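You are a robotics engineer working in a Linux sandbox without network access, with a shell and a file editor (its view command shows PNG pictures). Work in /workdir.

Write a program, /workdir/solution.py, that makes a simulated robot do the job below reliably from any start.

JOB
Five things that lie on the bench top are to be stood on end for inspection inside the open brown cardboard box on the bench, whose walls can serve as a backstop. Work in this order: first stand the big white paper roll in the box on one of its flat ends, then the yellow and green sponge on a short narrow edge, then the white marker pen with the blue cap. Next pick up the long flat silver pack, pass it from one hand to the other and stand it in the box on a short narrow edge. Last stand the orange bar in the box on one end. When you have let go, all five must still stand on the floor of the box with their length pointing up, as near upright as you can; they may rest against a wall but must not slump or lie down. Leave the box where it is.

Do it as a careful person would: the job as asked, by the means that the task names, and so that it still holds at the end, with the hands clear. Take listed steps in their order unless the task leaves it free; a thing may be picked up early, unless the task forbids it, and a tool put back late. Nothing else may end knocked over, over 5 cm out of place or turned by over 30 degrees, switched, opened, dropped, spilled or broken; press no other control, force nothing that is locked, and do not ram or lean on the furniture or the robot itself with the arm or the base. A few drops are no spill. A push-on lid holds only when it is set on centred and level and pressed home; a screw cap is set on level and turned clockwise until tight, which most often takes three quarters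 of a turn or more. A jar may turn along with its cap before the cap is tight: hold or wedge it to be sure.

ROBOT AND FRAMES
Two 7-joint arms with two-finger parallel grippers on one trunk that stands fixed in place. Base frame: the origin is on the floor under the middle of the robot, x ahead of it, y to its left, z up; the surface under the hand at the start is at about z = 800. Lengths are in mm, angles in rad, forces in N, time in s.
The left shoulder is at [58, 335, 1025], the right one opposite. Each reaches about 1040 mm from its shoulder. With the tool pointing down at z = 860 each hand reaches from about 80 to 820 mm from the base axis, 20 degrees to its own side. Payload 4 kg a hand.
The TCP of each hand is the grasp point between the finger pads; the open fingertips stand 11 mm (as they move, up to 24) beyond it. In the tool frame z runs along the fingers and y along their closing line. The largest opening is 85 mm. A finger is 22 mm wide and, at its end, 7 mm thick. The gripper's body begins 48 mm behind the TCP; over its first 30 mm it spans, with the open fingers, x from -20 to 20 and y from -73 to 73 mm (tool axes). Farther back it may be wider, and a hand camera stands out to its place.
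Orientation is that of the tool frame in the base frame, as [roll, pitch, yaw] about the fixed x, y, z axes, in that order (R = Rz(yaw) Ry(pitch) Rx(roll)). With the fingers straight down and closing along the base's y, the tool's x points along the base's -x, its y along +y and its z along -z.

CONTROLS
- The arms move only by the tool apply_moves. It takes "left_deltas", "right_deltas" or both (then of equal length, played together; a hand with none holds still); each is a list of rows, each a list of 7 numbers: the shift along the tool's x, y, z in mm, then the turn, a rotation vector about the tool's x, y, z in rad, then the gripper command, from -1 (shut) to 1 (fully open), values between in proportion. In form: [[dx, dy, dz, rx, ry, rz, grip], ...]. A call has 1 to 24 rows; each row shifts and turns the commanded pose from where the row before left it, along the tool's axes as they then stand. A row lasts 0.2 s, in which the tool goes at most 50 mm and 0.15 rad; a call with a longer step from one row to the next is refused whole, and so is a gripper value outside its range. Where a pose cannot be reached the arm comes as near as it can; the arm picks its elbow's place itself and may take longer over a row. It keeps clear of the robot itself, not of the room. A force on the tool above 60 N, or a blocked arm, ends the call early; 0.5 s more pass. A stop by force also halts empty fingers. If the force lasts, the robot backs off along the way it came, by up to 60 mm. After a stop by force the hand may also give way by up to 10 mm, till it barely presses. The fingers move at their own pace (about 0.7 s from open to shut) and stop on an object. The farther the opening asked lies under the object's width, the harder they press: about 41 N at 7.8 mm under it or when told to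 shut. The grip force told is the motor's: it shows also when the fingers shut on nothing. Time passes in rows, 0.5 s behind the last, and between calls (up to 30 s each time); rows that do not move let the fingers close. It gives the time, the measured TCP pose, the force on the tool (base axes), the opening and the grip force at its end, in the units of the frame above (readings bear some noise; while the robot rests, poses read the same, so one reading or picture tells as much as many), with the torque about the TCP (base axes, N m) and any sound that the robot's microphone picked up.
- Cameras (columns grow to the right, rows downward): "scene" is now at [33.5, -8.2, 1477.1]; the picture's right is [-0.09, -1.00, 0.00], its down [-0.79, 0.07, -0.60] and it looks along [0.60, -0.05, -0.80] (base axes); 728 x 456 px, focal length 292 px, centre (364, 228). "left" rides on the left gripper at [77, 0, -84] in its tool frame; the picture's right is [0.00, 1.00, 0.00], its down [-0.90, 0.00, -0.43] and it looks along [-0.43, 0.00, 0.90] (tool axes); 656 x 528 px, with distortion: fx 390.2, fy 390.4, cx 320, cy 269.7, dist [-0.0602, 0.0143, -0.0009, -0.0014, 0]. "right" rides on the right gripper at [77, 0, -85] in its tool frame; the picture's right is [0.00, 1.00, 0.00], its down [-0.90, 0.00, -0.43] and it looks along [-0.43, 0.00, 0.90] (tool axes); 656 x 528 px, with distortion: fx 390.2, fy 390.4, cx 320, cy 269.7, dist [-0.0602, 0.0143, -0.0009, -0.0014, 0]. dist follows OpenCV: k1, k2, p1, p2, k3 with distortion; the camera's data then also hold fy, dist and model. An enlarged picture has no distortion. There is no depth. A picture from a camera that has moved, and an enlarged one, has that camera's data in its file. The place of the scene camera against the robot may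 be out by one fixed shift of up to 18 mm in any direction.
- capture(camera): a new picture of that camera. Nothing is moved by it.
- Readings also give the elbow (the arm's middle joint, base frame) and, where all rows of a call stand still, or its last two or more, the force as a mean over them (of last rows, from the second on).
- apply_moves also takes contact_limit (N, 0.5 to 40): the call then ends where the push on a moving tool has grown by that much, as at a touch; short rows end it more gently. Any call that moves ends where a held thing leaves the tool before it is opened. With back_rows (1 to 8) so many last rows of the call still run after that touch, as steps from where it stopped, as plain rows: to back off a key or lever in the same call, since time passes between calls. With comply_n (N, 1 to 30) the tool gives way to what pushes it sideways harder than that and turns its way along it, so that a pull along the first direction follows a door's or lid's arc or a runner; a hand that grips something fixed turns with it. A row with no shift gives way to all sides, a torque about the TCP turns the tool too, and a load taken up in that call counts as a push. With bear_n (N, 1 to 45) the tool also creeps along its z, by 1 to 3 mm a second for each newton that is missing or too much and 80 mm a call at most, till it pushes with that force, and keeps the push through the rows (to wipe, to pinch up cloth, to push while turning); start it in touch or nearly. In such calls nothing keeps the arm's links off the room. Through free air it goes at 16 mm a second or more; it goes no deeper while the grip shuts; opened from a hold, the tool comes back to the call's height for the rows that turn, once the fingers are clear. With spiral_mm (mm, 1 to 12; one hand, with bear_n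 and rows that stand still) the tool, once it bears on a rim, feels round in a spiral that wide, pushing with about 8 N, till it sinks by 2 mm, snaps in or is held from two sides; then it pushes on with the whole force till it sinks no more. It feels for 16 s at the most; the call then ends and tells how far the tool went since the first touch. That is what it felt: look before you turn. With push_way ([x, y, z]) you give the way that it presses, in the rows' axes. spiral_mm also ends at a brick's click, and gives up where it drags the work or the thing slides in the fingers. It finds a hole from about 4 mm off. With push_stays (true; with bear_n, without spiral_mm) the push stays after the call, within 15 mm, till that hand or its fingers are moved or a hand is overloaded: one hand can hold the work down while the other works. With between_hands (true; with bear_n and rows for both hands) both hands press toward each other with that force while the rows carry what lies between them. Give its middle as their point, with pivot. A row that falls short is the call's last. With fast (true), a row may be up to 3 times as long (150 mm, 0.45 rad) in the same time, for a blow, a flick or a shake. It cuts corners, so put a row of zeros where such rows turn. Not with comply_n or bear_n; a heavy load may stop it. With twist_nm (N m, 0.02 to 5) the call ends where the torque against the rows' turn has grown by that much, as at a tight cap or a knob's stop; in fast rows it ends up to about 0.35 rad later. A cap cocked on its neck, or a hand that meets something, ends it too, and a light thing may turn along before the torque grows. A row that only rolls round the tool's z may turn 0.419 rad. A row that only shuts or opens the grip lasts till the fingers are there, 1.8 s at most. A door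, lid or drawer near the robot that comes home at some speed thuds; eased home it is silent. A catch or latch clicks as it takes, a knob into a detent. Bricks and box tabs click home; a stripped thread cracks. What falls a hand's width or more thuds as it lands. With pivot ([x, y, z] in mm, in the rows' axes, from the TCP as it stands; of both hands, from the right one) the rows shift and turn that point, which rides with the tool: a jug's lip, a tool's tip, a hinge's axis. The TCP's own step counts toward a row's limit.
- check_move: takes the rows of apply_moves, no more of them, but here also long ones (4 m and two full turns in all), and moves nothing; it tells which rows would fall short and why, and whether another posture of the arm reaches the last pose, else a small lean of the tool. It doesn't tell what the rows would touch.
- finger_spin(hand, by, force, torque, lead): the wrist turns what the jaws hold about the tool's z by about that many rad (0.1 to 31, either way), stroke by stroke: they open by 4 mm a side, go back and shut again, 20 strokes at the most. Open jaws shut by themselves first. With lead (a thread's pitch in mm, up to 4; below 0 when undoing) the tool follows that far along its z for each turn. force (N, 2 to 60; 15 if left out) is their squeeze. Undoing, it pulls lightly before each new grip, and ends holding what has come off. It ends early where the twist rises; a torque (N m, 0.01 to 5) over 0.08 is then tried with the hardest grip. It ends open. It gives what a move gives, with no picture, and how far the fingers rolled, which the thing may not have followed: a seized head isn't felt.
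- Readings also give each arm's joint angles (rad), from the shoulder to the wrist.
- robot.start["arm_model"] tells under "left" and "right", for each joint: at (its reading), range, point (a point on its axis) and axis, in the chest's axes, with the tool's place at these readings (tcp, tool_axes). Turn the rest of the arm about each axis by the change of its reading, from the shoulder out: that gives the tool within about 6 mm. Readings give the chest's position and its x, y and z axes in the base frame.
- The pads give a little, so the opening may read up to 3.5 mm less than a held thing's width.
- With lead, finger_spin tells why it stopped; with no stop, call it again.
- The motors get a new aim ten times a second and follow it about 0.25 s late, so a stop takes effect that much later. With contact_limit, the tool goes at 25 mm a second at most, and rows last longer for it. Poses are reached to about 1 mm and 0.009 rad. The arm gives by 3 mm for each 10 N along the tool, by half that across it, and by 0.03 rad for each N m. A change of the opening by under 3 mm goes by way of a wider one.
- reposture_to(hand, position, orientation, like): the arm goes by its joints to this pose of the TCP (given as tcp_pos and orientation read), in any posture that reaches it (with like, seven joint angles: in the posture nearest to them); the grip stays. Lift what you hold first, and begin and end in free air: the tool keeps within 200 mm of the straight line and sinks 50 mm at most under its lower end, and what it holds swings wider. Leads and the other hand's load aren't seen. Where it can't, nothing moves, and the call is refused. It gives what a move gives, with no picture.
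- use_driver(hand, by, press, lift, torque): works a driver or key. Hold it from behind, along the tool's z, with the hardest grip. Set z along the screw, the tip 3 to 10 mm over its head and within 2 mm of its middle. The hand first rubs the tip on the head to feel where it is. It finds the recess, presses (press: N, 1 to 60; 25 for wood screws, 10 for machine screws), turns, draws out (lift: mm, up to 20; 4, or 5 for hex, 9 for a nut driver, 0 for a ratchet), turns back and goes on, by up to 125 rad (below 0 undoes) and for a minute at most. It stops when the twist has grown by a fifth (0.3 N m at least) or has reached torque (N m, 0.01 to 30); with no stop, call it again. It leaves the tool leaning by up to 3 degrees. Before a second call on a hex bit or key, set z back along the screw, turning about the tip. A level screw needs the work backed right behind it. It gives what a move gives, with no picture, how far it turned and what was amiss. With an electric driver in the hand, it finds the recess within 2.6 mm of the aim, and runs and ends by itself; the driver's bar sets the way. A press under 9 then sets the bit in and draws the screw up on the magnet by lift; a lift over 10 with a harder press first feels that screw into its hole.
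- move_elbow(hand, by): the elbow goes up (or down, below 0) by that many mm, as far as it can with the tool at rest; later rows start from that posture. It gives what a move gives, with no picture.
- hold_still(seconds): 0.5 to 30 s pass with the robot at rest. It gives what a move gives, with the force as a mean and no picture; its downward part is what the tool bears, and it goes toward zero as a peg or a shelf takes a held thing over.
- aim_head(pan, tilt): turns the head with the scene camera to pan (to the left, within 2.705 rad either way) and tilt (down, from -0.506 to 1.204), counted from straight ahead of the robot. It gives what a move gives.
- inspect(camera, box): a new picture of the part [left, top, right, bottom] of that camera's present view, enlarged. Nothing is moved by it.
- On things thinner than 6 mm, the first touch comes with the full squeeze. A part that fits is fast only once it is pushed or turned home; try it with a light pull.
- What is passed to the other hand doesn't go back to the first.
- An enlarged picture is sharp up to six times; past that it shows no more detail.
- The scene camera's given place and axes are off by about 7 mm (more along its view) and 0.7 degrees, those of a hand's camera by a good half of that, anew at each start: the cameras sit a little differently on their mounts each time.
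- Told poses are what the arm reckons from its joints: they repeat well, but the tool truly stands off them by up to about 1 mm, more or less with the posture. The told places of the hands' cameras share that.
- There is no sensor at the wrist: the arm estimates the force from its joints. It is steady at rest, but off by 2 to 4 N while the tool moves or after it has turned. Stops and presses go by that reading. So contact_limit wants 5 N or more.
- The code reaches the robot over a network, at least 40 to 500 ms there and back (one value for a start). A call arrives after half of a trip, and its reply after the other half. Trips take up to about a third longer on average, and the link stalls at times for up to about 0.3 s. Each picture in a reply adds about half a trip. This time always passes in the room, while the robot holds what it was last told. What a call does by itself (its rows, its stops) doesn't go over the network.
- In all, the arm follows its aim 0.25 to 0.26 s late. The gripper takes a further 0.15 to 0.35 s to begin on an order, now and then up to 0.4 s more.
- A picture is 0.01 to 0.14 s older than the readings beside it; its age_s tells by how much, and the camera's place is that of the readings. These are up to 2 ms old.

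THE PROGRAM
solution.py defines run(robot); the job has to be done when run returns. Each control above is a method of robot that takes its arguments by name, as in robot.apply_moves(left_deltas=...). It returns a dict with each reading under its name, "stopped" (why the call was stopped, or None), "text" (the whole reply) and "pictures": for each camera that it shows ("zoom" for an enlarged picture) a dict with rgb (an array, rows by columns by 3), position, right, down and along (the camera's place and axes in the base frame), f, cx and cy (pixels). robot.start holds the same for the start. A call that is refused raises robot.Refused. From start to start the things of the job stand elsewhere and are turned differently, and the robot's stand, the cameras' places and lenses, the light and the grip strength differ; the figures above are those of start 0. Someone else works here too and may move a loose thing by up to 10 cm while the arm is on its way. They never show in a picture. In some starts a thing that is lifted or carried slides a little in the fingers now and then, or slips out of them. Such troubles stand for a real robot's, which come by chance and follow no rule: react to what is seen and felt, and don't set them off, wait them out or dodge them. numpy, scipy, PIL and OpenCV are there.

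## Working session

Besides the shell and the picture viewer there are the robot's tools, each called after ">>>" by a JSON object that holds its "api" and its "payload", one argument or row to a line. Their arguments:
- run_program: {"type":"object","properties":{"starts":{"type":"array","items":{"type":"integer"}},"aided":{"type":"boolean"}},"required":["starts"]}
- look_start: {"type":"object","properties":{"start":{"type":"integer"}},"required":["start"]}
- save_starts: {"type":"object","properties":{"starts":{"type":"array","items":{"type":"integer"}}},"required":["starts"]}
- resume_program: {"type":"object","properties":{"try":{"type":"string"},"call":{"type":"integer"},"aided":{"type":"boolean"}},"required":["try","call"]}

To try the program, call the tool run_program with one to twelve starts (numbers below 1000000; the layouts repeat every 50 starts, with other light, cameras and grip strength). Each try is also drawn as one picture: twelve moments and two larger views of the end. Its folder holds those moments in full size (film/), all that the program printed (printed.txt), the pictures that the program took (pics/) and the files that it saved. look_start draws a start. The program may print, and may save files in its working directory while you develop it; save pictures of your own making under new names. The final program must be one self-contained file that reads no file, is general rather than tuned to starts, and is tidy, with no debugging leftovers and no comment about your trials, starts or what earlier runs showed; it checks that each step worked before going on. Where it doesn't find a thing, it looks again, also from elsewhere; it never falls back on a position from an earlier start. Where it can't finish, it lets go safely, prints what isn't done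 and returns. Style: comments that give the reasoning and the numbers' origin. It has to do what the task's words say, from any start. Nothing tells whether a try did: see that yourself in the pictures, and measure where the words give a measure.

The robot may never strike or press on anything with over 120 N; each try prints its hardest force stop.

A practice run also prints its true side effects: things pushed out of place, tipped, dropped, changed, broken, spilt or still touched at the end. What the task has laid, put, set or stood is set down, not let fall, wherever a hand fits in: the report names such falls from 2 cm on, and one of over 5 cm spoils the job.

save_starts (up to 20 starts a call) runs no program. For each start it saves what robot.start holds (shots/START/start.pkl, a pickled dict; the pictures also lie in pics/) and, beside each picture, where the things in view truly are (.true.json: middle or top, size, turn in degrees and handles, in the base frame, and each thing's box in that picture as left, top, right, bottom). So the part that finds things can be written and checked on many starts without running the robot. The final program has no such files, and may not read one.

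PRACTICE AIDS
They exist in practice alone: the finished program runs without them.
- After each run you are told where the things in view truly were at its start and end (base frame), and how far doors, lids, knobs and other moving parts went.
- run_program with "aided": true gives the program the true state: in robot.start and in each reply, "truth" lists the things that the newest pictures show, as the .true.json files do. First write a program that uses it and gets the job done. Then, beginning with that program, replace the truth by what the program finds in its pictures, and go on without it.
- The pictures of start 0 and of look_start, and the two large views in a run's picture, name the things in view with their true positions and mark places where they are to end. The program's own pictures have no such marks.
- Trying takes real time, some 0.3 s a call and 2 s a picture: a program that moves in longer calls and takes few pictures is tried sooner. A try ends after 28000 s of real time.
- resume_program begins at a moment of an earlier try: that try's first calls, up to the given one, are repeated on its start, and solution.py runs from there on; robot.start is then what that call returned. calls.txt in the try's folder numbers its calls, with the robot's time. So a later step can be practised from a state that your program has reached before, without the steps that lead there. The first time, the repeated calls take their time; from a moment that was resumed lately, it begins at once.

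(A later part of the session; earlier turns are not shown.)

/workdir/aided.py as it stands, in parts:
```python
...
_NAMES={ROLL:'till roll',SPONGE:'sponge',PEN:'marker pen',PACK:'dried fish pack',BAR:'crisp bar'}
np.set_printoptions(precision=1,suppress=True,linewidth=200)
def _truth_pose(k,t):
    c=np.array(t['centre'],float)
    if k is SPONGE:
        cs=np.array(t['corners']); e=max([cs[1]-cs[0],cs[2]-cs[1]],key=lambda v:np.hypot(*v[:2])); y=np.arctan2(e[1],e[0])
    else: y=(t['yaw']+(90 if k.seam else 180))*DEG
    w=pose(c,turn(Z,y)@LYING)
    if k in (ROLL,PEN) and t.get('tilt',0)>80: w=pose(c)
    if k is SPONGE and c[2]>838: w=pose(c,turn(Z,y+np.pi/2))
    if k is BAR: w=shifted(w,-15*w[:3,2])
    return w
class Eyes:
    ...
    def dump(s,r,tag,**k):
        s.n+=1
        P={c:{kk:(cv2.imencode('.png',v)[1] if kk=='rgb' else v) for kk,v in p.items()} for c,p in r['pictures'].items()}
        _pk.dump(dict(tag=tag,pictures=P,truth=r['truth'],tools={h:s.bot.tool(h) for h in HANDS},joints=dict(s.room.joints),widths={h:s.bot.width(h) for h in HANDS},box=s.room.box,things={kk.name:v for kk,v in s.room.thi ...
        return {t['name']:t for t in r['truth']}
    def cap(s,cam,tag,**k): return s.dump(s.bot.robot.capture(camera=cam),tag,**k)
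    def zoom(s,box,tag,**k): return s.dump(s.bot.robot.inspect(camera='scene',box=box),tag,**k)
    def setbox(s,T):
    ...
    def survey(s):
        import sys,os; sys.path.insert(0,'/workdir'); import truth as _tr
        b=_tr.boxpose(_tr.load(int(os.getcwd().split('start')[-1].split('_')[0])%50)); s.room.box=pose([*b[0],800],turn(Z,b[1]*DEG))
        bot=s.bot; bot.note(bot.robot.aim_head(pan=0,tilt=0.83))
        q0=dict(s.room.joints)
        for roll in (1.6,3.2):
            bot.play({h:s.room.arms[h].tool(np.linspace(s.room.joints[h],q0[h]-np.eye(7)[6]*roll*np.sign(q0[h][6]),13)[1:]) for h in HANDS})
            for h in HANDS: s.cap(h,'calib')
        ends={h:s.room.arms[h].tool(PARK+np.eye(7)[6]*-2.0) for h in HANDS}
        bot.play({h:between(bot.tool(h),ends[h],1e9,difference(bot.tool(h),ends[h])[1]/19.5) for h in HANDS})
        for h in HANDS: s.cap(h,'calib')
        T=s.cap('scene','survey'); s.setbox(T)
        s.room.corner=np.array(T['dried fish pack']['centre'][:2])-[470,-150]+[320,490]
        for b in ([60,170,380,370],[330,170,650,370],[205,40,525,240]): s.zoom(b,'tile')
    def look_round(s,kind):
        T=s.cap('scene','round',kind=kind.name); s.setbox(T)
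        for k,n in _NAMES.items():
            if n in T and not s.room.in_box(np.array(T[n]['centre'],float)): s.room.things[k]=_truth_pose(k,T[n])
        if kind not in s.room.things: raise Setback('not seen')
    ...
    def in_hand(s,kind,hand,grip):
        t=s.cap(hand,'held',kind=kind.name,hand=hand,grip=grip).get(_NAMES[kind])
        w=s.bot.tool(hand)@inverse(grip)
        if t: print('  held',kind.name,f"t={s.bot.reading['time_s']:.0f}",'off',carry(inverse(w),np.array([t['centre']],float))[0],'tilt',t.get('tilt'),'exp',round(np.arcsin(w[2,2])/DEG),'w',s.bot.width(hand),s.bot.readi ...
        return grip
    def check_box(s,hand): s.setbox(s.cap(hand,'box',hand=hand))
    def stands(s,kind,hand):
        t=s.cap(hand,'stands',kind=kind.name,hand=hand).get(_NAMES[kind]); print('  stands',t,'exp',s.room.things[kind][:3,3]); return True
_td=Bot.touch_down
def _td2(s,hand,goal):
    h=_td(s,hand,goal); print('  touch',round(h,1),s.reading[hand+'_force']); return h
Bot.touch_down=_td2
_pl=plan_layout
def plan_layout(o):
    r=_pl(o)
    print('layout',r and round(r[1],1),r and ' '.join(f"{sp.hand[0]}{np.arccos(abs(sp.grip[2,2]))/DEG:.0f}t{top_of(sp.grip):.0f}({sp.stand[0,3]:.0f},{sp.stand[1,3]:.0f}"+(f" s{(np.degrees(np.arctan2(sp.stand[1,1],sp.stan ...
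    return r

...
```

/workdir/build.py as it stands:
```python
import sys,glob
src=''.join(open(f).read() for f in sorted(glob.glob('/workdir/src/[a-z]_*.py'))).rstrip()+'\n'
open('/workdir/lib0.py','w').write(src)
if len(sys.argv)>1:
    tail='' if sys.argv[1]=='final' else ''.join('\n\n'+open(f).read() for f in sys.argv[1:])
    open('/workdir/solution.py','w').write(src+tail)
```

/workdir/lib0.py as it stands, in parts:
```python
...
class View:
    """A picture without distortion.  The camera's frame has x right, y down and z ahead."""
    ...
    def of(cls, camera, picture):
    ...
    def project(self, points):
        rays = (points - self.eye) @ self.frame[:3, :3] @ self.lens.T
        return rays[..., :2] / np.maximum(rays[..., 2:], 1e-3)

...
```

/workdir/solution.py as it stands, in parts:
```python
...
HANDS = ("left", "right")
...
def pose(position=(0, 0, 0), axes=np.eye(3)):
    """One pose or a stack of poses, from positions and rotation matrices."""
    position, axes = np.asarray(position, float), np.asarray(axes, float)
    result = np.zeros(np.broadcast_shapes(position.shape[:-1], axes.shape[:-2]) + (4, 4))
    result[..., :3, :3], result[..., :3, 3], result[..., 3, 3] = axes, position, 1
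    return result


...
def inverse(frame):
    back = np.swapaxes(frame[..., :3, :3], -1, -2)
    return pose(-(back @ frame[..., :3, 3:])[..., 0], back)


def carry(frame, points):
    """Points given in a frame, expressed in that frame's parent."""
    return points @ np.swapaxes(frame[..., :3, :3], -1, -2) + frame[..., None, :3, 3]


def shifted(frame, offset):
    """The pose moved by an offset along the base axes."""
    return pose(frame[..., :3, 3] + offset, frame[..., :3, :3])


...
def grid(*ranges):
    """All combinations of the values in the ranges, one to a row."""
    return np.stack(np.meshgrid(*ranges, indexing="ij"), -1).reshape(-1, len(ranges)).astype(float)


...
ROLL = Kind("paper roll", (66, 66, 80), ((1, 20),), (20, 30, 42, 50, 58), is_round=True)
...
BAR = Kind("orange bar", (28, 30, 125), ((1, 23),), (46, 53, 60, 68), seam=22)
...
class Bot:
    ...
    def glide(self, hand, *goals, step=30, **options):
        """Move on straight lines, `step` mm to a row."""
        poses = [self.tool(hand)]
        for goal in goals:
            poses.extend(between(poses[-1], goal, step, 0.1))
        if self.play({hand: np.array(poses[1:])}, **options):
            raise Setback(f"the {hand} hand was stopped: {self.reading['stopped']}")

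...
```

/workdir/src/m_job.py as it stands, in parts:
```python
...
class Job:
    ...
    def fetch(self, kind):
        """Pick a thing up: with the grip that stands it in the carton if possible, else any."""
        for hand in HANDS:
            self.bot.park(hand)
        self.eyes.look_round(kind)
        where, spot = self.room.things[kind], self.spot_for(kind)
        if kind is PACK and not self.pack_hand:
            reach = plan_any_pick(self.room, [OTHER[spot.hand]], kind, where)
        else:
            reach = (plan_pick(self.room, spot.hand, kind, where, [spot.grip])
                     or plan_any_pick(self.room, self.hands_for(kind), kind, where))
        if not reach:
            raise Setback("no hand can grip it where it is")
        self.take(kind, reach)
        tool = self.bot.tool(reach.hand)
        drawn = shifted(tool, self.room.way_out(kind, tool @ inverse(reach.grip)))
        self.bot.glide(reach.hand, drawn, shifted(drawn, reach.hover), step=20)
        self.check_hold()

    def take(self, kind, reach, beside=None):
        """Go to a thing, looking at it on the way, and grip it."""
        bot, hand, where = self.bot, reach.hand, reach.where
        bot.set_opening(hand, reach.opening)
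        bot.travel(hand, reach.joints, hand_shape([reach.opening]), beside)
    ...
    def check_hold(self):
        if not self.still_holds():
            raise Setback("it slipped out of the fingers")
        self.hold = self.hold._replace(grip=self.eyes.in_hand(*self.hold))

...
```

View /workdir/v/a.png

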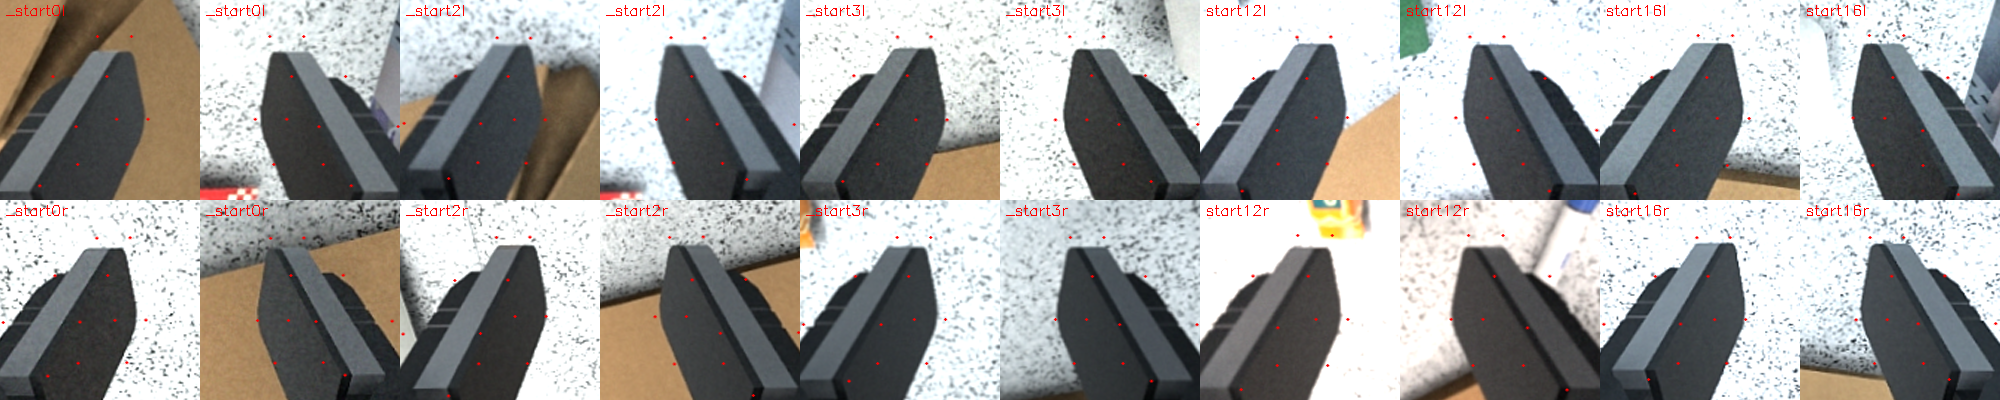

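```bash
cd /workdir && python3 - <<'EOF'
import re
s=open('aided.py').read()
s=s.replace("    if k is BAR: w=shifted(w,-15*w[:3,2])\n","")
s=s.replace("np.set_printoptions(","_log=open('log.txt','a',buffering=1)\ndef log(*a): print(*a,file=_log)\nnp.set_printoptions(",1)
for t in ["'  air'","'  held'","'  stands'","'  touch'","'layout'"]: s=s.replace("print("+t,"log("+t)
s=s.replace("        T=s.cap('scene','round',kind=kind.name); s.setbox(T)\n","""        T=s.cap('scene','round',kind=kind.name); s.setbox(T)
        if kind is not ROLL or s.n>14: s.tiles('rtile')
""")
s=s.replace("        for b in ([60,170,380,370],[330,170,650,370],[205,40,525,240]): s.zoom(b,'tile')\n","""        s.tiles('tile')
    def tiles(s,tag):
        if not hasattr(s,'v'): s.v=View.of('scene',s.bot.robot.capture(camera='scene')['pictures']['scene'])
        for lo,hi in (((240,-30,800),(780,600,800)),((240,-560,800),(780,70,800)),((600,-420,800),(1050,330,970))):
            px=s.v.project(grid(*zip(lo,hi))); s.zoom([int(a) for a in np.clip(np.r_[px.min(0),px.max(0)],0,[728,456]*2)],tag)
""")
s=s.replace("""        return grip
    def check_box""","""        if t:
            off=carry(inverse(w),np.array([t['centre']],float))[0]*[1,0,1]
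            if np.linalg.norm(off)>1.6 and np.linalg.norm(off)<25: return pose(-off)@grip
        return grip
    def check_box""")
s=s.replace("def check_box(s,hand): s.setbox(s.cap(hand,'box',hand=hand))","def check_box(s,hand): s.setbox(s.last)")
s=s.replace("        return {t['name']:t for t in r['truth']}","        s.last={t['name']:t for t in r['truth']}; return s.last")
s=s.replace("box=s.room.box,things","time=s.bot.reading['time_s'],forces={h:s.bot.reading[h+'_grasp_force'] for h in HANDS},box=s.room.box,things")
s=s.replace("""def _td2(s,hand,goal):
    h=_td(s,hand,goal);""","""def _td2(s,hand,goal):
    if s.openings[hand]==45:
        s.glide(hand,shifted(goal,-2*Z),step=3); log('  sponge force',s.reading[hand+'_force']); return 0
    h=_td(s,hand,goal);""")
open('aided.py','w').write(s)
j=open('src/m_job.py').read()
j=j.replace("""            self.check_hold()
            bot.glide(hand, shifted(goal, 10 * Z), step=8)
""","""            self.check_hold()
            goal = self.room.box @ spot.stand @ self.hold.grip
            bot.glide(hand, shifted(goal, 12 * Z), step=8)
            self.check_hold()
            goal = self.room.box @ spot.stand @ self.hold.grip
""")
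open('src/m_job.py','w').write(j)
t=open('t3.py').read(); print(t[:1100])
EOF
python3 build.py aided.py && python3 -c "import ast;ast.parse(open('solution.py').read())"
```

```text
import pickle,sys,time
from lib0 import *
import truth
NAMES={ROLL:'till roll',SPONGE:'sponge',PEN:'marker pen',PACK:'dried fish pack',BAR:'crisp bar'}
def mkroom(s):
    d=pickle.load(open(f'shots/{s}/start.pkl','rb')); T=truth.load(s); b=truth.boxpose(T)
    arms={h:Arm(d,h) for h in HANDS}
    park=np.array([0,-.45,0,2.1,0,1.49,0])
    room=Room(arms,{h:park for h in HANDS})
    room.box=pose([*b[0],800],turn(Z,b[1]*DEG))
    off=np.array(T['dried fish pack']['centre'][:2])-[470,-150]
    room.corner=np.array([320,490])+off
    for k,n in NAMES.items():
        t=T[n]; y=truth.yawof(t)+(90 if k in(PACK,BAR) else 180); a=turn(Z,y*DEG)@X
        c=np.array(t['centre'],float)
        if k is BAR: c[0]-=15
        room.things[k]=pose(c,np.c_[Z,np.cross(a,Z),a])
    return room
if __name__=='__main__':
  for s in map(int,sys.argv[1:]) if len(sys.argv)>1 else range(50):
    room=mkroom(s); t0=time.time(); opts={}; direct={}
    empty=room.copy(); empty.things={}
    later=room.copy()
    for k in ORDER:
        S,C=[],[]
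        for h in HANDS:
            for height in {e[1] for e in k
```

>>> {"api": "run_program", "payload": {
  "starts": [4,5,6,7,8,9,10,11,13,14,15,17],
  "aided": true
}}

```text
start 4: the program ran to its end; ended at 404 s after 238 calls; force stops 0; side effects: none; picture: runs/019_start4/film.png
truly, at the start (base frame, mm): till roll middle [499.0, 377.0, 833.0], turned -9.0 degrees; sponge middle [367.0, 283.0, 816.0]; marker pen middle [518.0, 215.0, 809.0], turned -118.0 degrees; dried fish pack middle [470.0, -150.0, 810.0], turned -90.0 degrees; crisp bar middle [470.0, -350.0, 814.0], turned -90.0 degrees; back carton flap middle [636.0, -107.0, 904.0], turned to 11.9 degrees (shut 0.0, open 270.0); left carton flap middle [736.0, -333.0, 904.0], turned to 12.0 degrees (shut 0.0, open 270.0); stock carton middle [782.0, -143.0, 885.0], turned 76.0 degrees; top bench drawer middle [590.0, 104.0, 686.0], slid to 0.0 (shut 0.0, open 455.0); right carton flap middle [828.0, 47.0, 904.0], turned to 12.0 degrees (shut 0.0, open 270.0)
truly, at the end (base frame, mm): till roll middle [749.0, -188.0, 844.0], turned 108.0 degrees; sponge middle [881.0, -108.0, 851.0]; marker pen middle [801.0, -291.0, 871.0], turned -40.0 degrees; dried fish pack middle [887.0, -205.0, 887.0], turned -104.0 degrees; crisp bar middle [829.0, 6.0, 866.0], turned 152.0 degrees
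truly, parts that move: back carton flap turns from 0 (shut) to 270 (open) degrees: 11.9 at the start, 11.9 to 11.9 on the way, 11.9 at the end; left carton flap turns from 0 (shut) to 270 (open) degrees: 12 at the start, 12 to 12 on the way, 12 at the end; top bench drawer slides from 0 (shut) to 455 (open) mm: 0 at the start, 0 to 0 on the way, 0 at the end; right carton flap turns from 0 (shut) to 270 (open) degrees: 12 at the start, 12 to 12 on the way, 12 at the end; second bench drawer slides from 0 (shut) to 455 (open) mm: 0 at the start, 0 to 0 on the way, 0 at the end; front carton flap turns from 0 (shut) to 270 (open) degrees: 11.9 at the start, 11.9 to 11.9 on the way, 11.9 at the end; third bench drawer slides from 0 (shut) to 455 (open) mm: 0 at the start, 0 to 0 on the way, 0 at the end; bars key slides from 0 (shut) to 3 (open) mm: -0 at the start, -0 to -0 on the way, -0 at the end
marker pen: the left hand was stopped: stopped in row 8 (left hand): the held thing left the tool; the commanded pose is now the measured one
marker pen: the left hand was stopped: stopped in row 8 (left hand): the held thing left the tool; the commanded pose is now the measured one

start 5: the program ran to its end; ended at 328 s after 193 calls; force stops 0; side effects: none; picture: runs/019_start5/film.png
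truly, at the start (base frame, mm): till roll middle [415.0, 363.0, 833.0], turned 97.0 degrees; sponge middle [305.0, 48.0, 816.0]; marker pen middle [476.0, -78.0, 809.0], turned 22.0 degrees; dried fish pack middle [420.0, -200.0, 810.0], turned -90.0 degrees; crisp bar middle [420.0, -400.0, 814.0], turned -90.0 degrees; left carton flap middle [743.0, -295.0, 904.0], turned to 12.0 degrees (shut 0.0, open 270.0); bars key middle [642.0, -569.0, 880.0], slid to -0.0 (shut 0.0, open 3.0); back carton flap middle [650.0, -66.0, 904.0], turned to 11.9 degrees (shut 0.0, open 270.0); bags key middle [642.0, -618.0, 880.0], slid to -0.0 (shut 0.0, open 3.0); crackers key middle [642.0, -668.0, 880.0], slid to -0.0 (shut 0.0, open 3.0); tare key middle [642.0, -717.0, 880.0], slid to -0.0 (shut 0.0, open 3.0); right carton flap middle [847.0, 82.0, 904.0], turned to 12.0 degrees (shut 0.0, open 270.0); stock carton middle [795.0, -106.0, 885.0], turned 75.0 degrees
truly, at the end (base frame, mm): till roll middle [878.0, -7.0, 844.0], turned -147.0 degrees; sponge middle [871.0, -220.0, 851.0]; marker pen middle [802.0, -236.0, 871.0], turned -72.0 degrees; dried fish pack middle [807.0, 57.0, 887.0], turned -15.0 degrees; crisp bar middle [909.0, -121.0, 866.0], turned -105.0 degrees
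truly, parts that move: left carton flap turns from 0 (shut) to 270 (open) degrees: 12 at the start, 12 to 12 on the way, 12 at the end; bars key slides from 0 (shut) to 3 (open) mm: -0 at the start, -0 to -0 on the way, -0 at the end; back carton flap turns from 0 (shut) to 270 (open) degrees: 11.9 at the start, 11.9 to 11.9 on the way, 11.9 at the end; bags key slides from 0 (shut) to 3 (open) mm: -0 at the start, -0 to -0 on the way, -0 at the end; crackers key slides from 0 (shut) to 3 (open) mm: -0 at the start, -0 to -0 on the way, -0 at the end; tare key slides from 0 (shut) to 3 (open) mm: -0 at the start, -0 to -0 on the way, -0 at the end; right carton flap turns from 0 (shut) to 270 (open) degrees: 12 at the start, 12 to 12 on the way, 12 at the end; top bench drawer slides from 0 (shut) to 455 (open) mm: 0 at the start, 0 to 0 on the way, 0 at the end

start 6: the program ran to its end; ended at 324 s after 183 calls; force stops 0; side effects: none; picture: runs/019_start6/film.png
truly, at the start (base frame, mm): till roll middle [524.0, 330.0, 833.0], turned 24.0 degrees; sponge middle [427.0, 194.0, 816.0]; marker pen middle [513.0, 65.0, 809.0], turned 82.0 degrees; dried fish pack middle [470.0, -150.0, 810.0], turned -90.0 degrees; crisp bar middle [470.0, -350.0, 814.0], turned -90.0 degrees; left carton flap middle [611.0, -140.0, 904.0], turned to 12.0 degrees (shut 0.0, open 270.0); back carton flap middle [774.0, 45.0, 904.0], turned to 11.9 degrees (shut 0.0, open 270.0); top bench drawer middle [590.0, 104.0, 686.0], slid to 0.0 (shut 0.0, open 455.0); tomato snack bag middle [850.0, 350.0, 821.0], turned -90.0 degrees
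truly, at the end (base frame, mm): till roll middle [830.0, -174.0, 844.0], turned 112.0 degrees; sponge middle [758.0, -20.0, 851.0]; marker pen middle [969.0, -153.0, 871.0], turned -22.0 degrees; dried fish pack middle [743.0, -233.0, 887.0], turned -169.0 degrees; crisp bar middle [952.0, -40.0, 866.0], turned -79.0 degrees
truly, parts that move: left carton flap turns from 0 (shut) to 270 (open) degrees: 12 at the start, 12 to 12 on the way, 12 at the end; back carton flap turns from 0 (shut) to 270 (open) degrees: 11.9 at the start, 11.9 to 11.9 on the way, 11.9 at the end; top bench drawer slides from 0 (shut) to 455 (open) mm: 0 at the start, 0 to 0 on the way, 0 at the end; second bench drawer slides from 0 (shut) to 455 (open) mm: 0 at the start, 0 to 0 on the way, 0 at the end; right carton flap turns from 0 (shut) to 270 (open) degrees: 12 at the start, 12 to 12 on the way, 12 at the end; front carton flap turns from 0 (shut) to 270 (open) degrees: 11.9 at the start, 11.9 to 11.9 on the way, 11.9 at the end; bars key slides from 0 (shut) to 3 (open) mm: -0 at the start, -0 to -0 on the way, -0 at the end; bags key slides from 0 (shut) to 3 (open) mm: -0 at the start, -0 to -0 on the way, -0 at the end

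start 7: the program ran to its end; ended at 384 s after 226 calls; force stops 0; side effects: none; picture: runs/019_start7/film.png
truly, at the start (base frame, mm): till roll middle [408.0, 450.0, 833.0], turned 38.0 degrees; sponge middle [504.0, 74.0, 816.0]; marker pen middle [479.0, 195.0, 809.0], turned -26.0 degrees; dried fish pack middle [420.0, -100.0, 810.0], turned -90.0 degrees; crisp bar middle [420.0, -300.0, 814.0], turned -90.0 degrees; front carton flap middle [708.0, -73.0, 904.0], turned to 11.9 degrees (shut 0.0, open 270.0); bars key middle [642.0, -469.0, 880.0], slid to -0.0 (shut 0.0, open 3.0); right carton flap middle [827.0, -289.0, 904.0], turned to 12.0 degrees (shut 0.0, open 270.0); bags key middle [642.0, -518.0, 880.0], slid to -0.0 (shut 0.0, open 3.0); crackers key middle [642.0, -568.0, 880.0], slid to -0.0 (shut 0.0, open 3.0); stock carton middle [857.0, -96.0, 885.0], turned -99.0 degrees
truly, at the end (base frame, mm): till roll middle [825.0, -156.0, 844.0], turned 129.0 degrees; sponge middle [951.0, 9.0, 851.0]; marker pen middle [969.0, -81.0, 871.0], turned 12.0 degrees; dried fish pack middle [883.0, 58.0, 887.0], turned -23.0 degrees; crisp bar middle [960.0, -177.0, 866.0], turned -99.0 degrees
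truly, parts that move: front carton flap turns from 0 (shut) to 270 (open) degrees: 11.9 at the start, 11.9 to 11.9 on the way, 11.9 at the end; bars key slides from 0 (shut) to 3 (open) mm: -0 at the start, -0 to -0 on the way, -0 at the end; right carton flap turns from 0 (shut) to 270 (open) degrees: 12 at the start, 12 to 12 on the way, 12 at the end; bags key slides from 0 (shut) to 3 (open) mm: -0 at the start, -0 to -0 on the way, -0 at the end; crackers key slides from 0 (shut) to 3 (open) mm: -0 at the start, -0 to -0 on the way, -0 at the end; top bench drawer slides from 0 (shut) to 455 (open) mm: 0 at the start, 0 to 0 on the way, 0 at the end; second bench drawer slides from 0 (shut) to 455 (open) mm: 0 at the start, 0 to 0 on the way, 0 at the end; left carton flap turns from 0 (shut) to 270 (open) degrees: 12 at the start, 12 to 12 on the way, 12 at the end

start 8: the program ran to its end; ended at 302 s after 207 calls; force stops 0; side effects: none; picture: runs/019_start8/film.png
truly, at the start (base frame, mm): till roll middle [494.0, 424.0, 833.0], turned 122.0 degrees; sponge middle [440.0, 289.0, 816.0]; marker pen middle [488.0, 72.0, 809.0], turned 107.0 degrees; dried fish pack middle [470.0, -150.0, 810.0], turned -90.0 degrees; crisp bar middle [470.0, -350.0, 814.0], turned -90.0 degrees; back carton flap middle [728.0, -89.0, 904.0], turned to 11.9 degrees (shut 0.0, open 270.0); left carton flap middle [731.0, -335.0, 904.0], turned to 12.0 degrees (shut 0.0, open 270.0)
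truly, at the end (base frame, mm): till roll middle [792.0, -235.0, 844.0], turned 94.0 degrees; sponge middle [988.0, -119.0, 851.0]; marker pen middle [954.0, -199.0, 871.0], turned -11.0 degrees; dried fish pack middle [890.0, -315.0, 887.0], turned -128.0 degrees; crisp bar middle [918.0, -33.0, 866.0], turned -37.0 degrees
truly, parts that move: back carton flap turns from 0 (shut) to 270 (open) degrees: 11.9 at the start, 11.9 to 11.9 on the way, 11.9 at the end; left carton flap turns from 0 (shut) to 270 (open) degrees: 12 at the start, 12 to 12 on the way, 12 at the end; top bench drawer slides from 0 (shut) to 455 (open) mm: 0 at the start, 0 to 0 on the way, 0 at the end; second bench drawer slides from 0 (shut) to 455 (open) mm: 0 at the start, 0 to 0 on the way, 0 at the end; right carton flap turns from 0 (shut) to 270 (open) degrees: 12 at the start, 12 to 12 on the way, 12 at the end; front carton flap turns from 0 (shut) to 270 (open) degrees: 11.9 at the start, 11.9 to 11.9 on the way, 11.9 at the end; third bench drawer slides from 0 (shut) to 455 (open) mm: 0 at the start, 0 to 0 on the way, 0 at the end; bars key slides from 0 (shut) to 3 (open) mm: -0 at the start, -0 to -0 on the way, -0 at the end

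start 9: the program crashed; ended at 131 s after 105 calls; force stops 0; side effects: none; picture: runs/019_start9/film.png
truly, at the start (base frame, mm): till roll middle [601.0, 395.0, 833.0], turned -110.0 degrees; sponge middle [414.0, 126.0, 816.0]; marker pen middle [639.0, 87.0, 809.0], turned 124.0 degrees; dried fish pack middle [520.0, -150.0, 810.0], turned -90.0 degrees; crisp bar middle [520.0, -350.0, 814.0], turned -90.0 degrees; front carton flap middle [744.0, -41.0, 904.0], turned to 11.9 degrees (shut 0.0, open 270.0)
truly, at the end (base frame, mm): till roll middle [981.0, -45.0, 844.0], turned 1.0 degrees; sponge middle [907.0, -54.0, 851.0]; marker pen middle [672.0, 162.0, 808.0], turned 107.0 degrees; dried fish pack middle [520.0, -150.0, 810.0], turned -90.0 degrees; crisp bar middle [520.0, -350.0, 814.0], turned -90.0 degrees
truly, parts that move: front carton flap turns from 0 (shut) to 270 (open) degrees: 11.9 at the start, 11.9 to 11.9 on the way, 11.9 at the end; right carton flap turns from 0 (shut) to 270 (open) degrees: 12 at the start, 12 to 12 on the way, 12 at the end; bars key slides from 0 (shut) to 3 (open) mm: -0 at the start, -0 to -0 on the way, -0 at the end; top bench drawer slides from 0 (shut) to 455 (open) mm: 0 at the start, 0 to 0 on the way, 0 at the end; left carton flap turns from 0 (shut) to 270 (open) degrees: 12 at the start, 12 to 12 on the way, 12 at the end; second bench drawer slides from 0 (shut) to 455 (open) mm: 0 at the start, 0 to 0 on the way, 0 at the end; back carton flap turns from 0 (shut) to 270 (open) degrees: 11.9 at the start, 11.9 to 11.9 on the way, 11.9 at the end; bags key slides from 0 (shut) to 3 (open) mm: -0 at the start, -0 to -0 on the way, -0 at the end
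  moved 61.40032573203501 90.06978483686291 tcp dist 83.03366787032837
marker pen: moved
marker pen: no hand can grip it where it is
marker pen: no hand can grip it where it is
marker pen: no hand can grip it where it is
marker pen: no hand can grip it where it is
Traceback (most recent call last):
  File "solution.py", line 1392, in _adv2
    try: _adv(s,k)
         ~~~~^^^^^
  File "solution.py", line 1160, in advance
    self.fetch(kind)
    ~~~~~~~~~~^^^^^^
  File "solution.py", line 1183, in fetch
    raise Setback("no hand can grip it where it is")
<run_path>.Setback: no hand can grip it where it is

During handling of the above exception, another exception occurred:

Traceback (most recent call last):
  File "solution.py", line 1294, in run
    Job(robot).run()
    ~~~~~~~~~~~~~~^^
  File "solution.py", line 1134, in run
    self.advance(kind)
    ~~~~~~~~~~~~^^^^^^
  File "solution.py", line 1395, in _adv2
    if _fails[0]>5: raise RuntimeError('too many setbacks')
                    ^^^^^^^^^^^^^^^^^^^^^^^^^^^^^^^^^^^^^^^
RuntimeError: too many setbacks

start 10: the program ran to its end; ended at 304 s after 182 calls; force stops 0; side effects: none; picture: runs/019_start10/film.png
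truly, at the start (base frame, mm): till roll middle [525.0, 351.0, 833.0], turned -42.0 degrees; sponge middle [548.0, 219.0, 816.0]; marker pen middle [497.0, 34.0, 809.0], turned -29.0 degrees; dried fish pack middle [520.0, -150.0, 810.0], turned -90.0 degrees; crisp bar middle [520.0, -350.0, 814.0], turned -90.0 degrees; left carton flap middle [686.0, 140.0, 904.0], turned to 12.0 degrees (shut 0.0, open 270.0)
truly, at the end (base frame, mm): till roll middle [992.0, 79.0, 844.0], turned -48.0 degrees; stock carton top [879.0, 108.0, 804.0], turned -9.0 degrees; sponge middle [926.0, 125.0, 851.0]; marker pen middle [897.0, 37.0, 871.0], turned -37.0 degrees; dried fish pack middle [813.0, 10.0, 887.0], turned 21.0 degrees; crisp bar middle [830.0, 165.0, 818.0], turned 141.0 degrees
truly, parts that move: left carton flap turns from 0 (shut) to 270 (open) degrees: 12 at the start, 12 to 12 on the way, 12 at the end; back carton flap turns from 0 (shut) to 270 (open) degrees: 11.9 at the start, 11.9 to 11.9 on the way, 11.9 at the end; top bench drawer slides from 0 (shut) to 455 (open) mm: 0 at the start, 0 to 0 on the way, 0 at the end; front carton flap turns from 0 (shut) to 270 (open) degrees: 11.9 at the start, 11.9 to 11.9 on the way, 11.9 at the end; second bench drawer slides from 0 (shut) to 455 (open) mm: 0 at the start, 0 to 0 on the way, 0 at the end; right carton flap turns from 0 (shut) to 270 (open) degrees: 12 at the start, 12 to 12 on the way, 12 at the end; third bench drawer slides from 0 (shut) to 455 (open) mm: 0 at the start, 0 to 0 on the way, 0 at the end; bars key slides from 0 (shut) to 3 (open) mm: -0 at the start, -0 to -0 on the way, -0 at the end

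start 11: the program ran to its end; ended at 356 s after 220 calls; force stops 0; side effects: none; picture: runs/019_start11/film.png
truly, at the start (base frame, mm): till roll middle [463.0, 349.0, 833.0], turned -79.0 degrees; sponge middle [494.0, 219.0, 816.0]; marker pen middle [429.0, 51.0, 809.0], turned -85.0 degrees; dried fish pack middle [520.0, -150.0, 810.0], turned -90.0 degrees; crisp bar middle [520.0, -350.0, 814.0], turned -90.0 degrees; back carton flap middle [776.0, -145.0, 904.0], turned to 11.9 degrees (shut 0.0, open 270.0)
truly, at the end (base frame, mm): till roll middle [988.0, -108.0, 844.0], turned 21.0 degrees; sponge middle [936.0, -185.0, 851.0]; marker pen middle [1032.0, -183.0, 871.0], turned 3.0 degrees; dried fish pack middle [959.0, -19.0, 887.0], turned -38.0 degrees; crisp bar middle [1026.0, -264.0, 866.0], turned 82.0 degrees
truly, parts that move: back carton flap turns from 0 (shut) to 270 (open) degrees: 11.9 at the start, 11.9 to 11.9 on the way, 11.9 at the end; top bench drawer slides from 0 (shut) to 455 (open) mm: 0 at the start, 0 to 0 on the way, 0 at the end; second bench drawer slides from 0 (shut) to 455 (open) mm: 0 at the start, 0 to 0 on the way, 0 at the end; right carton flap turns from 0 (shut) to 270 (open) degrees: 12 at the start, 12 to 12 on the way, 12 at the end; front carton flap turns from 0 (shut) to 270 (open) degrees: 11.9 at the start, 11.9 to 11.9 on the way, 11.9 at the end; left carton flap turns from 0 (shut) to 270 (open) degrees: 12 at the start, 12 to 12 on the way, 12 at the end; bars key slides from 0 (shut) to 3 (open) mm: -0 at the start, -0 to -0 on the way, -0 at the end; bags key slides from 0 (shut) to 3 (open) mm: -0 at the start, -0 to -0 on the way, -0 at the end
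  moved 50.695167422546305 5.000000000000013 tcp dist 123.41774588769636
marker pen: moved

start 13: the program ran to its end; ended at 342 s after 196 calls; force stops 0; side effects: none; picture: runs/019_start13/film.png
truly, at the start (base frame, mm): till roll middle [515.0, 282.0, 833.0], turned -142.0 degrees; sponge middle [638.0, 170.0, 816.0]; marker pen middle [498.0, -91.0, 809.0], turned -127.0 degrees; dried fish pack middle [520.0, -200.0, 810.0], turned -90.0 degrees; crisp bar middle [520.0, -400.0, 814.0], turned -90.0 degrees; left carton flap middle [715.0, -260.0, 904.0], turned to 12.0 degrees (shut 0.0, open 270.0); top bench drawer middle [640.0, 54.0, 686.0], slid to 0.0 (shut 0.0, open 455.0)
truly, at the end (base frame, mm): till roll middle [895.0, -141.0, 844.0], turned 64.0 degrees; sponge middle [1028.0, -207.0, 851.0]; marker pen middle [966.0, -248.0, 871.0], turned -8.0 degrees; dried fish pack middle [1039.0, -104.0, 887.0], turned -71.0 degrees; crisp bar middle [914.0, -307.0, 866.0], turned 49.0 degrees
truly, parts that move: left carton flap turns from 0 (shut) to 270 (open) degrees: 12 at the start, 12 to 12 on the way, 12 at the end; top bench drawer slides from 0 (shut) to 455 (open) mm: 0 at the start, 0 to 0 on the way, 0 at the end; back carton flap turns from 0 (shut) to 270 (open) degrees: 11.9 at the start, 11.9 to 11.9 on the way, 11.9 at the end; second bench drawer slides from 0 (shut) to 455 (open) mm: 0 at the start, 0 to 0 on the way, 0 at the end; right carton flap turns from 0 (shut) to 270 (open) degrees: 12 at the start, 12 to 12 on the way, 12 at the end; front carton flap turns from 0 (shut) to 270 (open) degrees: 11.9 at the start, 11.9 to 11.9 on the way, 11.9 at the end; bars key slides from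 0 (shut) to 3 (open) mm: -0 at the start, -0 to -0 on the way, -0 at the end; third bench drawer slides from 0 (shut) to 455 (open) mm: 0 at the start, 0 to 0 on the way, 0 at the end

start 14: the program ran to its end; ended at 374 s after 205 calls; force stops 0; side effects: none; picture: runs/019_start14/film.png
truly, at the start (base frame, mm): till roll middle [408.0, 497.0, 833.0], turned -79.0 degrees; sponge middle [444.0, 290.0, 816.0]; marker pen middle [523.0, 101.0, 809.0], turned 158.0 degrees; dried fish pack middle [470.0, -100.0, 810.0], turned -90.0 degrees; crisp bar middle [470.0, -300.0, 814.0], turned -90.0 degrees; front carton flap middle [721.0, 40.0, 904.0], turned to 11.9 degrees (shut 0.0, open 270.0); right carton flap middle [738.0, -206.0, 904.0], turned to 12.0 degrees (shut 0.0, open 270.0); top bench drawer middle [590.0, 154.0, 686.0], slid to 0.0 (shut 0.0, open 455.0)
truly, at the end (base frame, mm): till roll middle [875.0, -155.0, 844.0], turned -41.0 degrees; sponge middle [793.0, -80.0, 851.0]; marker pen middle [993.0, 27.0, 871.0], turned 25.0 degrees; dried fish pack middle [957.0, -86.0, 887.0], turned -124.0 degrees; crisp bar middle [880.0, 38.0, 818.0], turned -49.0 degrees
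truly, parts that move: front carton flap turns from 0 (shut) to 270 (open) degrees: 11.9 at the start, 11.9 to 11.9 on the way, 11.9 at the end; right carton flap turns from 0 (shut) to 270 (open) degrees: 12 at the start, 12 to 12 on the way, 12 at the end; top bench drawer slides from 0 (shut) to 455 (open) mm: 0 at the start, 0 to 0 on the way, 0 at the end; bars key slides from 0 (shut) to 3 (open) mm: -0 at the start, -0 to -0 on the way, -0 at the end; left carton flap turns from 0 (shut) to 270 (open) degrees: 12 at the start, 12 to 12 on the way, 12 at the end; back carton flap turns from 0 (shut) to 270 (open) degrees: 11.9 at the start, 11.9 to 11.9 on the way, 11.9 at the end; bags key slides from 0 (shut) to 3 (open) mm: -0 at the start, -0 to -0 on the way, -0 at the end; scale platter slides from -2 (shut) to 6 (open) mm: 0 at the start, 0 to 0 on the way, 0 at the end

start 15: the program ran to its end; ended at 321 s after 209 calls; force stops 0; side effects: none; picture: runs/019_start15/film.png
truly, at the start (base frame, mm): till roll middle [524.0, 454.0, 833.0], turned -145.0 degrees; sponge middle [356.0, 476.0, 816.0]; marker pen middle [346.0, 201.0, 809.0], turned 81.0 degrees; dried fish pack middle [420.0, -100.0, 810.0], turned -90.0 degrees; crisp bar middle [420.0, -300.0, 814.0], turned -90.0 degrees; back carton flap middle [647.0, -185.0, 904.0], turned to 11.9 degrees (shut 0.0, open 270.0)
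truly, at the end (base frame, mm): till roll middle [821.0, -71.0, 844.0], turned 78.0 degrees; sponge middle [889.0, -313.0, 851.0]; marker pen middle [827.0, -326.0, 871.0], turned -49.0 degrees; dried fish pack middle [910.0, -224.0, 887.0], turned -96.0 degrees; crisp bar middle [847.0, -127.0, 818.0], turned -96.0 degrees
truly, parts that move: back carton flap turns from 0 (shut) to 270 (open) degrees: 11.9 at the start, 11.9 to 11.9 on the way, 11.9 at the end; right carton flap turns from 0 (shut) to 270 (open) degrees: 12 at the start, 12 to 12 on the way, 12 at the end; top bench drawer slides from 0 (shut) to 455 (open) mm: 0 at the start, 0 to 0 on the way, 0 at the end; second bench drawer slides from 0 (shut) to 455 (open) mm: 0 at the start, 0 to 0 on the way, 0 at the end; front carton flap turns from 0 (shut) to 270 (open) degrees: 11.9 at the start, 11.9 to 11.9 on the way, 11.9 at the end; left carton flap turns from 0 (shut) to 270 (open) degrees: 12 at the start, 12 to 12 on the way, 12 at the end; bars key slides from 0 (shut) to 3 (open) mm: -0 at the start, -0 to -0 on the way, -0 at the end; bags key slides from 0 (shut) to 3 (open) mm: -0 at the start, -0 to -0 on the way, -0 at the end

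start 17: the program ran to its end; ended at 372 s after 222 calls; force stops 0; side effects: none; picture: runs/019_start17/film.png
truly, at the start (base frame, mm): till roll middle [537.0, 394.0, 833.0], turned 55.0 degrees; sponge middle [447.0, 290.0, 816.0]; marker pen middle [369.0, -26.0, 809.0], turned -120.0 degrees; dried fish pack middle [470.0, -200.0, 810.0], turned -90.0 degrees; crisp bar middle [470.0, -400.0, 814.0], turned -90.0 degrees; right carton flap middle [700.0, -352.0, 904.0], turned to 12.0 degrees (shut 0.0, open 270.0); front carton flap middle [672.0, -107.0, 904.0], turned to 11.9 degrees (shut 0.0, open 270.0); stock carton middle [801.0, -184.0, 885.0], turned -121.0 degrees; bars key middle [692.0, -569.0, 880.0], slid to -0.0 (shut 0.0, open 3.0); bags key middle [692.0, -618.0, 880.0], slid to -0.0 (shut 0.0, open 3.0)
truly, at the end (base frame, mm): till roll middle [834.0, -66.0, 844.0], turned -145.0 degrees; sponge middle [749.0, -222.0, 851.0]; marker pen middle [943.0, -106.0, 871.0], turned 26.0 degrees; dried fish pack middle [864.0, -307.0, 887.0], turned -121.0 degrees; crisp bar middle [917.0, -212.0, 866.0], turned -121.0 degrees
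truly, parts that move: right carton flap turns from 0 (shut) to 270 (open) degrees: 12 at the start, 12 to 12 on the way, 12 at the end; front carton flap turns from 0 (shut) to 270 (open) degrees: 11.9 at the start, 11.9 to 11.9 on the way, 11.9 at the end; bars key slides from 0 (shut) to 3 (open) mm: -0 at the start, -0 to -0 on the way, -0 at the end; bags key slides from 0 (shut) to 3 (open) mm: -0 at the start, -0 to -0 on the way, -0 at the end; left carton flap turns from 0 (shut) to 270 (open) degrees: 12 at the start, 12 to 12 on the way, 12 at the end; top bench drawer slides from 0 (shut) to 455 (open) mm: 0 at the start, 0 to 0 on the way, 0 at the end; second bench drawer slides from 0 (shut) to 455 (open) mm: 0 at the start, 0 to 0 on the way, 0 at the end; back carton flap turns from 0 (shut) to 270 (open) degrees: 11.9 at the start, 11.9 to 11.9 on the way, 11.9 at the end
```

```bash
cd /workdir; for s in 10 14 15; do echo == $s; grep -E "layout" runs/019_start$s/log.txt; tail -7 runs/019_start$s/log.txt | cut -c1-220; done; echo == 4; grep -n -E "pen|touch" runs/019_start4/log.txt | cut -c1-200; grep -h "stands.*crisp" runs/019_start*/log.txt | grep -o "'tilt': [0-9]*" | tr '\n' ' '; echo; grep -h "stands.*fish" runs/019_start*/log.txt | grep -o "'tilt': [0-9]*" | tr '\n' ' '; echo; grep -h layout runs/019_start*/log.txt
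```

```text
== 10
layout 5.3 l58t1(118,-11) l50t1(44,26) l53t1(31,-69) l60t1(-51,-103 s30) r60t1(-24,107 s-30)
  stands {'name': 'dried fish pack', 'centre': [813.0, 10.0, 887.0], 'size': [49.0, 20.0, 166.0], 'yaw': 21.0, 'tilt': 176, 'foot_top_z': [803.0, 971.0]} exp [811.6  14.4 887.2]
  held orange bar t=267 off [-2.5 -0.1 -0.3] tilt 93 exp 0 w 29.9 23.3
  held orange bar t=279 off [-4.3  0.9  1.1] tilt 175 exp 87 w 29.9 23.0
  held orange bar t=282 off [-0.1  1.1  1. ] tilt 175 exp 87 w 29.9 22.9
  held orange bar t=284 off [-1.   1.   0.7] tilt 176 exp 87 w 29.9 23.0
  touch -1.1 [0.2, 1.7, 1.3]
  stands {'name': 'crisp bar', 'centre': [830.0, 165.0, 818.0], 'size': [30.0, 28.0, 125.0], 'yaw': 141.0, 'tilt': 90, 'foot_top_z': [804.0, 832.0]} exp [871.9 217.9 865.5]
== 14
layout 5.8 r50t1(-79,-86) r20t1(-59,26) r60t-1(140,-82) l68t1(26,-115 s0) r60t1(154,0 s-15)
  stands {'name': 'dried fish pack', 'centre': [957.0, -86.0, 887.0], 'size': [49.0, 20.0, 166.0], 'yaw': -124.0, 'tilt': 5, 'foot_top_z': [803.0, 971.0]} exp [955.9 -84.4 888.2]
  held orange bar t=345 off [-3.1  1.  -0.6] tilt 86 exp 0 w 30.0 32.8
  held orange bar t=353 off [ 1.7  1.4 -0.2] tilt 2 exp 87 w 30.0 32.8
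  held orange bar t=356 off [-1.1  1.3 -0. ] tilt 1 exp 87 w 30.0 32.8
  held orange bar t=359 off [ 0.   1.5 -0.2] tilt 1 exp 87 w 30.0 32.6
  touch -0.2 [1.6, -0.1, 0.3]
  stands {'name': 'crisp bar', 'centre': [880.0, 38.0, 818.0], 'size': [30.0, 28.0, 125.0], 'yaw': -49.0, 'tilt': 90, 'foot_top_z': [804.0, 832.0]} exp [931.5  85.2 866.3]
== 15
layout 2.0 r50t1(131,-11) r50t1(-104,-103) r46t1(-124,-41) r50t1(-14,-115 s0) r53t1(76,-112 s0)
  stands {'name': 'dried fish pack', 'centre': [910.0, -224.0, 887.0], 'size': [49.0, 20.0, 166.0], 'yaw': -95.0, 'tilt': 6, 'foot_top_z': [803.0, 971.0]} exp [ 910.6 -224.6  886.6]
  held orange bar t=297 off [-3.  -0.4 -0.1] tilt 86 exp 0 w 29.9 37.4
  held orange bar t=303 off [-0.4 -0.  -0.3] tilt 1 exp 87 w 29.9 37.7
  held orange bar t=306 off [-0.2 -0.9 -0.6] tilt 1 exp 87 w 29.9 37.4
  held orange bar t=308 off [-0.6 -0.1  0.2] tilt 1 exp 87 w 29.9 37.9
  touch 0.1 [0.5, -2.1, 0.7]
  stands {'name': 'crisp bar', 'centre': [847.0, -127.0, 818.0], 'size': [30.0, 28.0, 125.0], 'yaw': -96.0, 'tilt': 90, 'foot_top_z': [804.0, 832.0]} exp [ 916.7 -134.8  866.5]
== 4
4:  touch 2.3 [-1.2, 1.7, 1.3]
9:  touch 0.6 [0.0, -0.1, 0.8]
17:  held marker pen t=226 off [-0.1  0.7  0.6] tilt 20 exp 0 w 16.8 42.9
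18:  held marker pen t=234 off [ 0.1 -0.5  0.2] tilt 90 exp 90 w 16.8 42.3
19:  held marker pen t=237 off [ 0.8 -0.7 -0.9] tilt 90 exp 90 w 16.8 43.0
20:  held marker pen t=239 off [ 1.2 -0.8 -0.6] tilt 90 exp 90 w 16.8 42.6
21:  touch 0.5 [0.4, -0.6, 2.9]
22:  stands {'name': 'marker pen', 'centre': [801.0, -291.0, 871.0], 'size': [135.0, 20.0, 18.0], 'yaw': -40.0, 'tilt': 90, 'foot_top_z': [804.0, 939.0]} exp [ 802.  -291.6  871.9]
31:  touch -0.5 [1.2, 0.3, 1.5]
37:  touch 0.0 [-0.8, 1.2, 0.8]
'tilt': 90 'tilt': 176 'tilt': 176 'tilt': 90 'tilt': 90 'tilt': 5 'tilt': 175 'tilt': 5 'tilt': 5 'tilt': 5 'tilt': 5 
'tilt': 176 'tilt': 5 'tilt': 4 'tilt': 5 'tilt': 6 'tilt': 4 'tilt': 4 'tilt': 5 'tilt': 4 'tilt': 4 'tilt': 5 
layout 5.3 l58t1(118,-11) l50t1(44,26) l53t1(31,-69) l60t1(-51,-103 s30) r60t1(-24,107 s-30)
layout 15.3 r50t1(66,-54) r42t1(-15,-13) r53t1(0,-110) r68t1(148,-11 s-30) r60t1(-84,-112 s0)
layout 4.3 r42t1(13,54) r58t1(118,-52) r53t-1(46,-69) r75t1(160,41 s-0) r60t1(-22,-107 s30)
layout 5.8 r50t1(-79,-86) r20t1(-59,26) r60t-1(140,-82) l68t1(26,-115 s0) r60t1(154,0 s-15)
layout 2.0 r50t1(131,-11) r50t1(-104,-103) r46t1(-124,-41) r50t1(-14,-115 s0) r53t1(76,-112 s0)
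layout 4.5 r50t1(118,32) r20t1(-59,26) r68t1(140,-82) r68t1(-74,-115 s0) r60t1(36,-112 s0)
layout 6.1 r20t1(-52,22) l50t1(59,-90) l60t1(-140,-55) r60t1(-34,-115 s0) r68t1(154,-10 s-15)
layout 1.6 r58t1(118,-54) r50t1(-89,-103) l60t1(-124,-41) r68t1(160,31 s-0) r53t1(16,-112 s0)
layout 1.5 r50t1(13,-75) r42t1(-30,90) r60t1(155,-82) l68t1(-84,-115 s0) r60t1(157,31 s-0)
layout 5.3 r20t1(-66,22) r58t1(118,-77) r60t1(31,-110) r75t1(154,0 s-15) r53t1(-64,-112 s0)
layout 4.5 r20t1(-79,11) r58t1(133,-77) r46t1(46,-96) r60t1(-84,-115 s0) r60t1(157,31 s-0)
layout 14.7 r50t1(13,-86) r42t1(0,-13) r60t1(78,-82) r60t1(148,-1 s-30) r60t1(-84,-112 s0)
```

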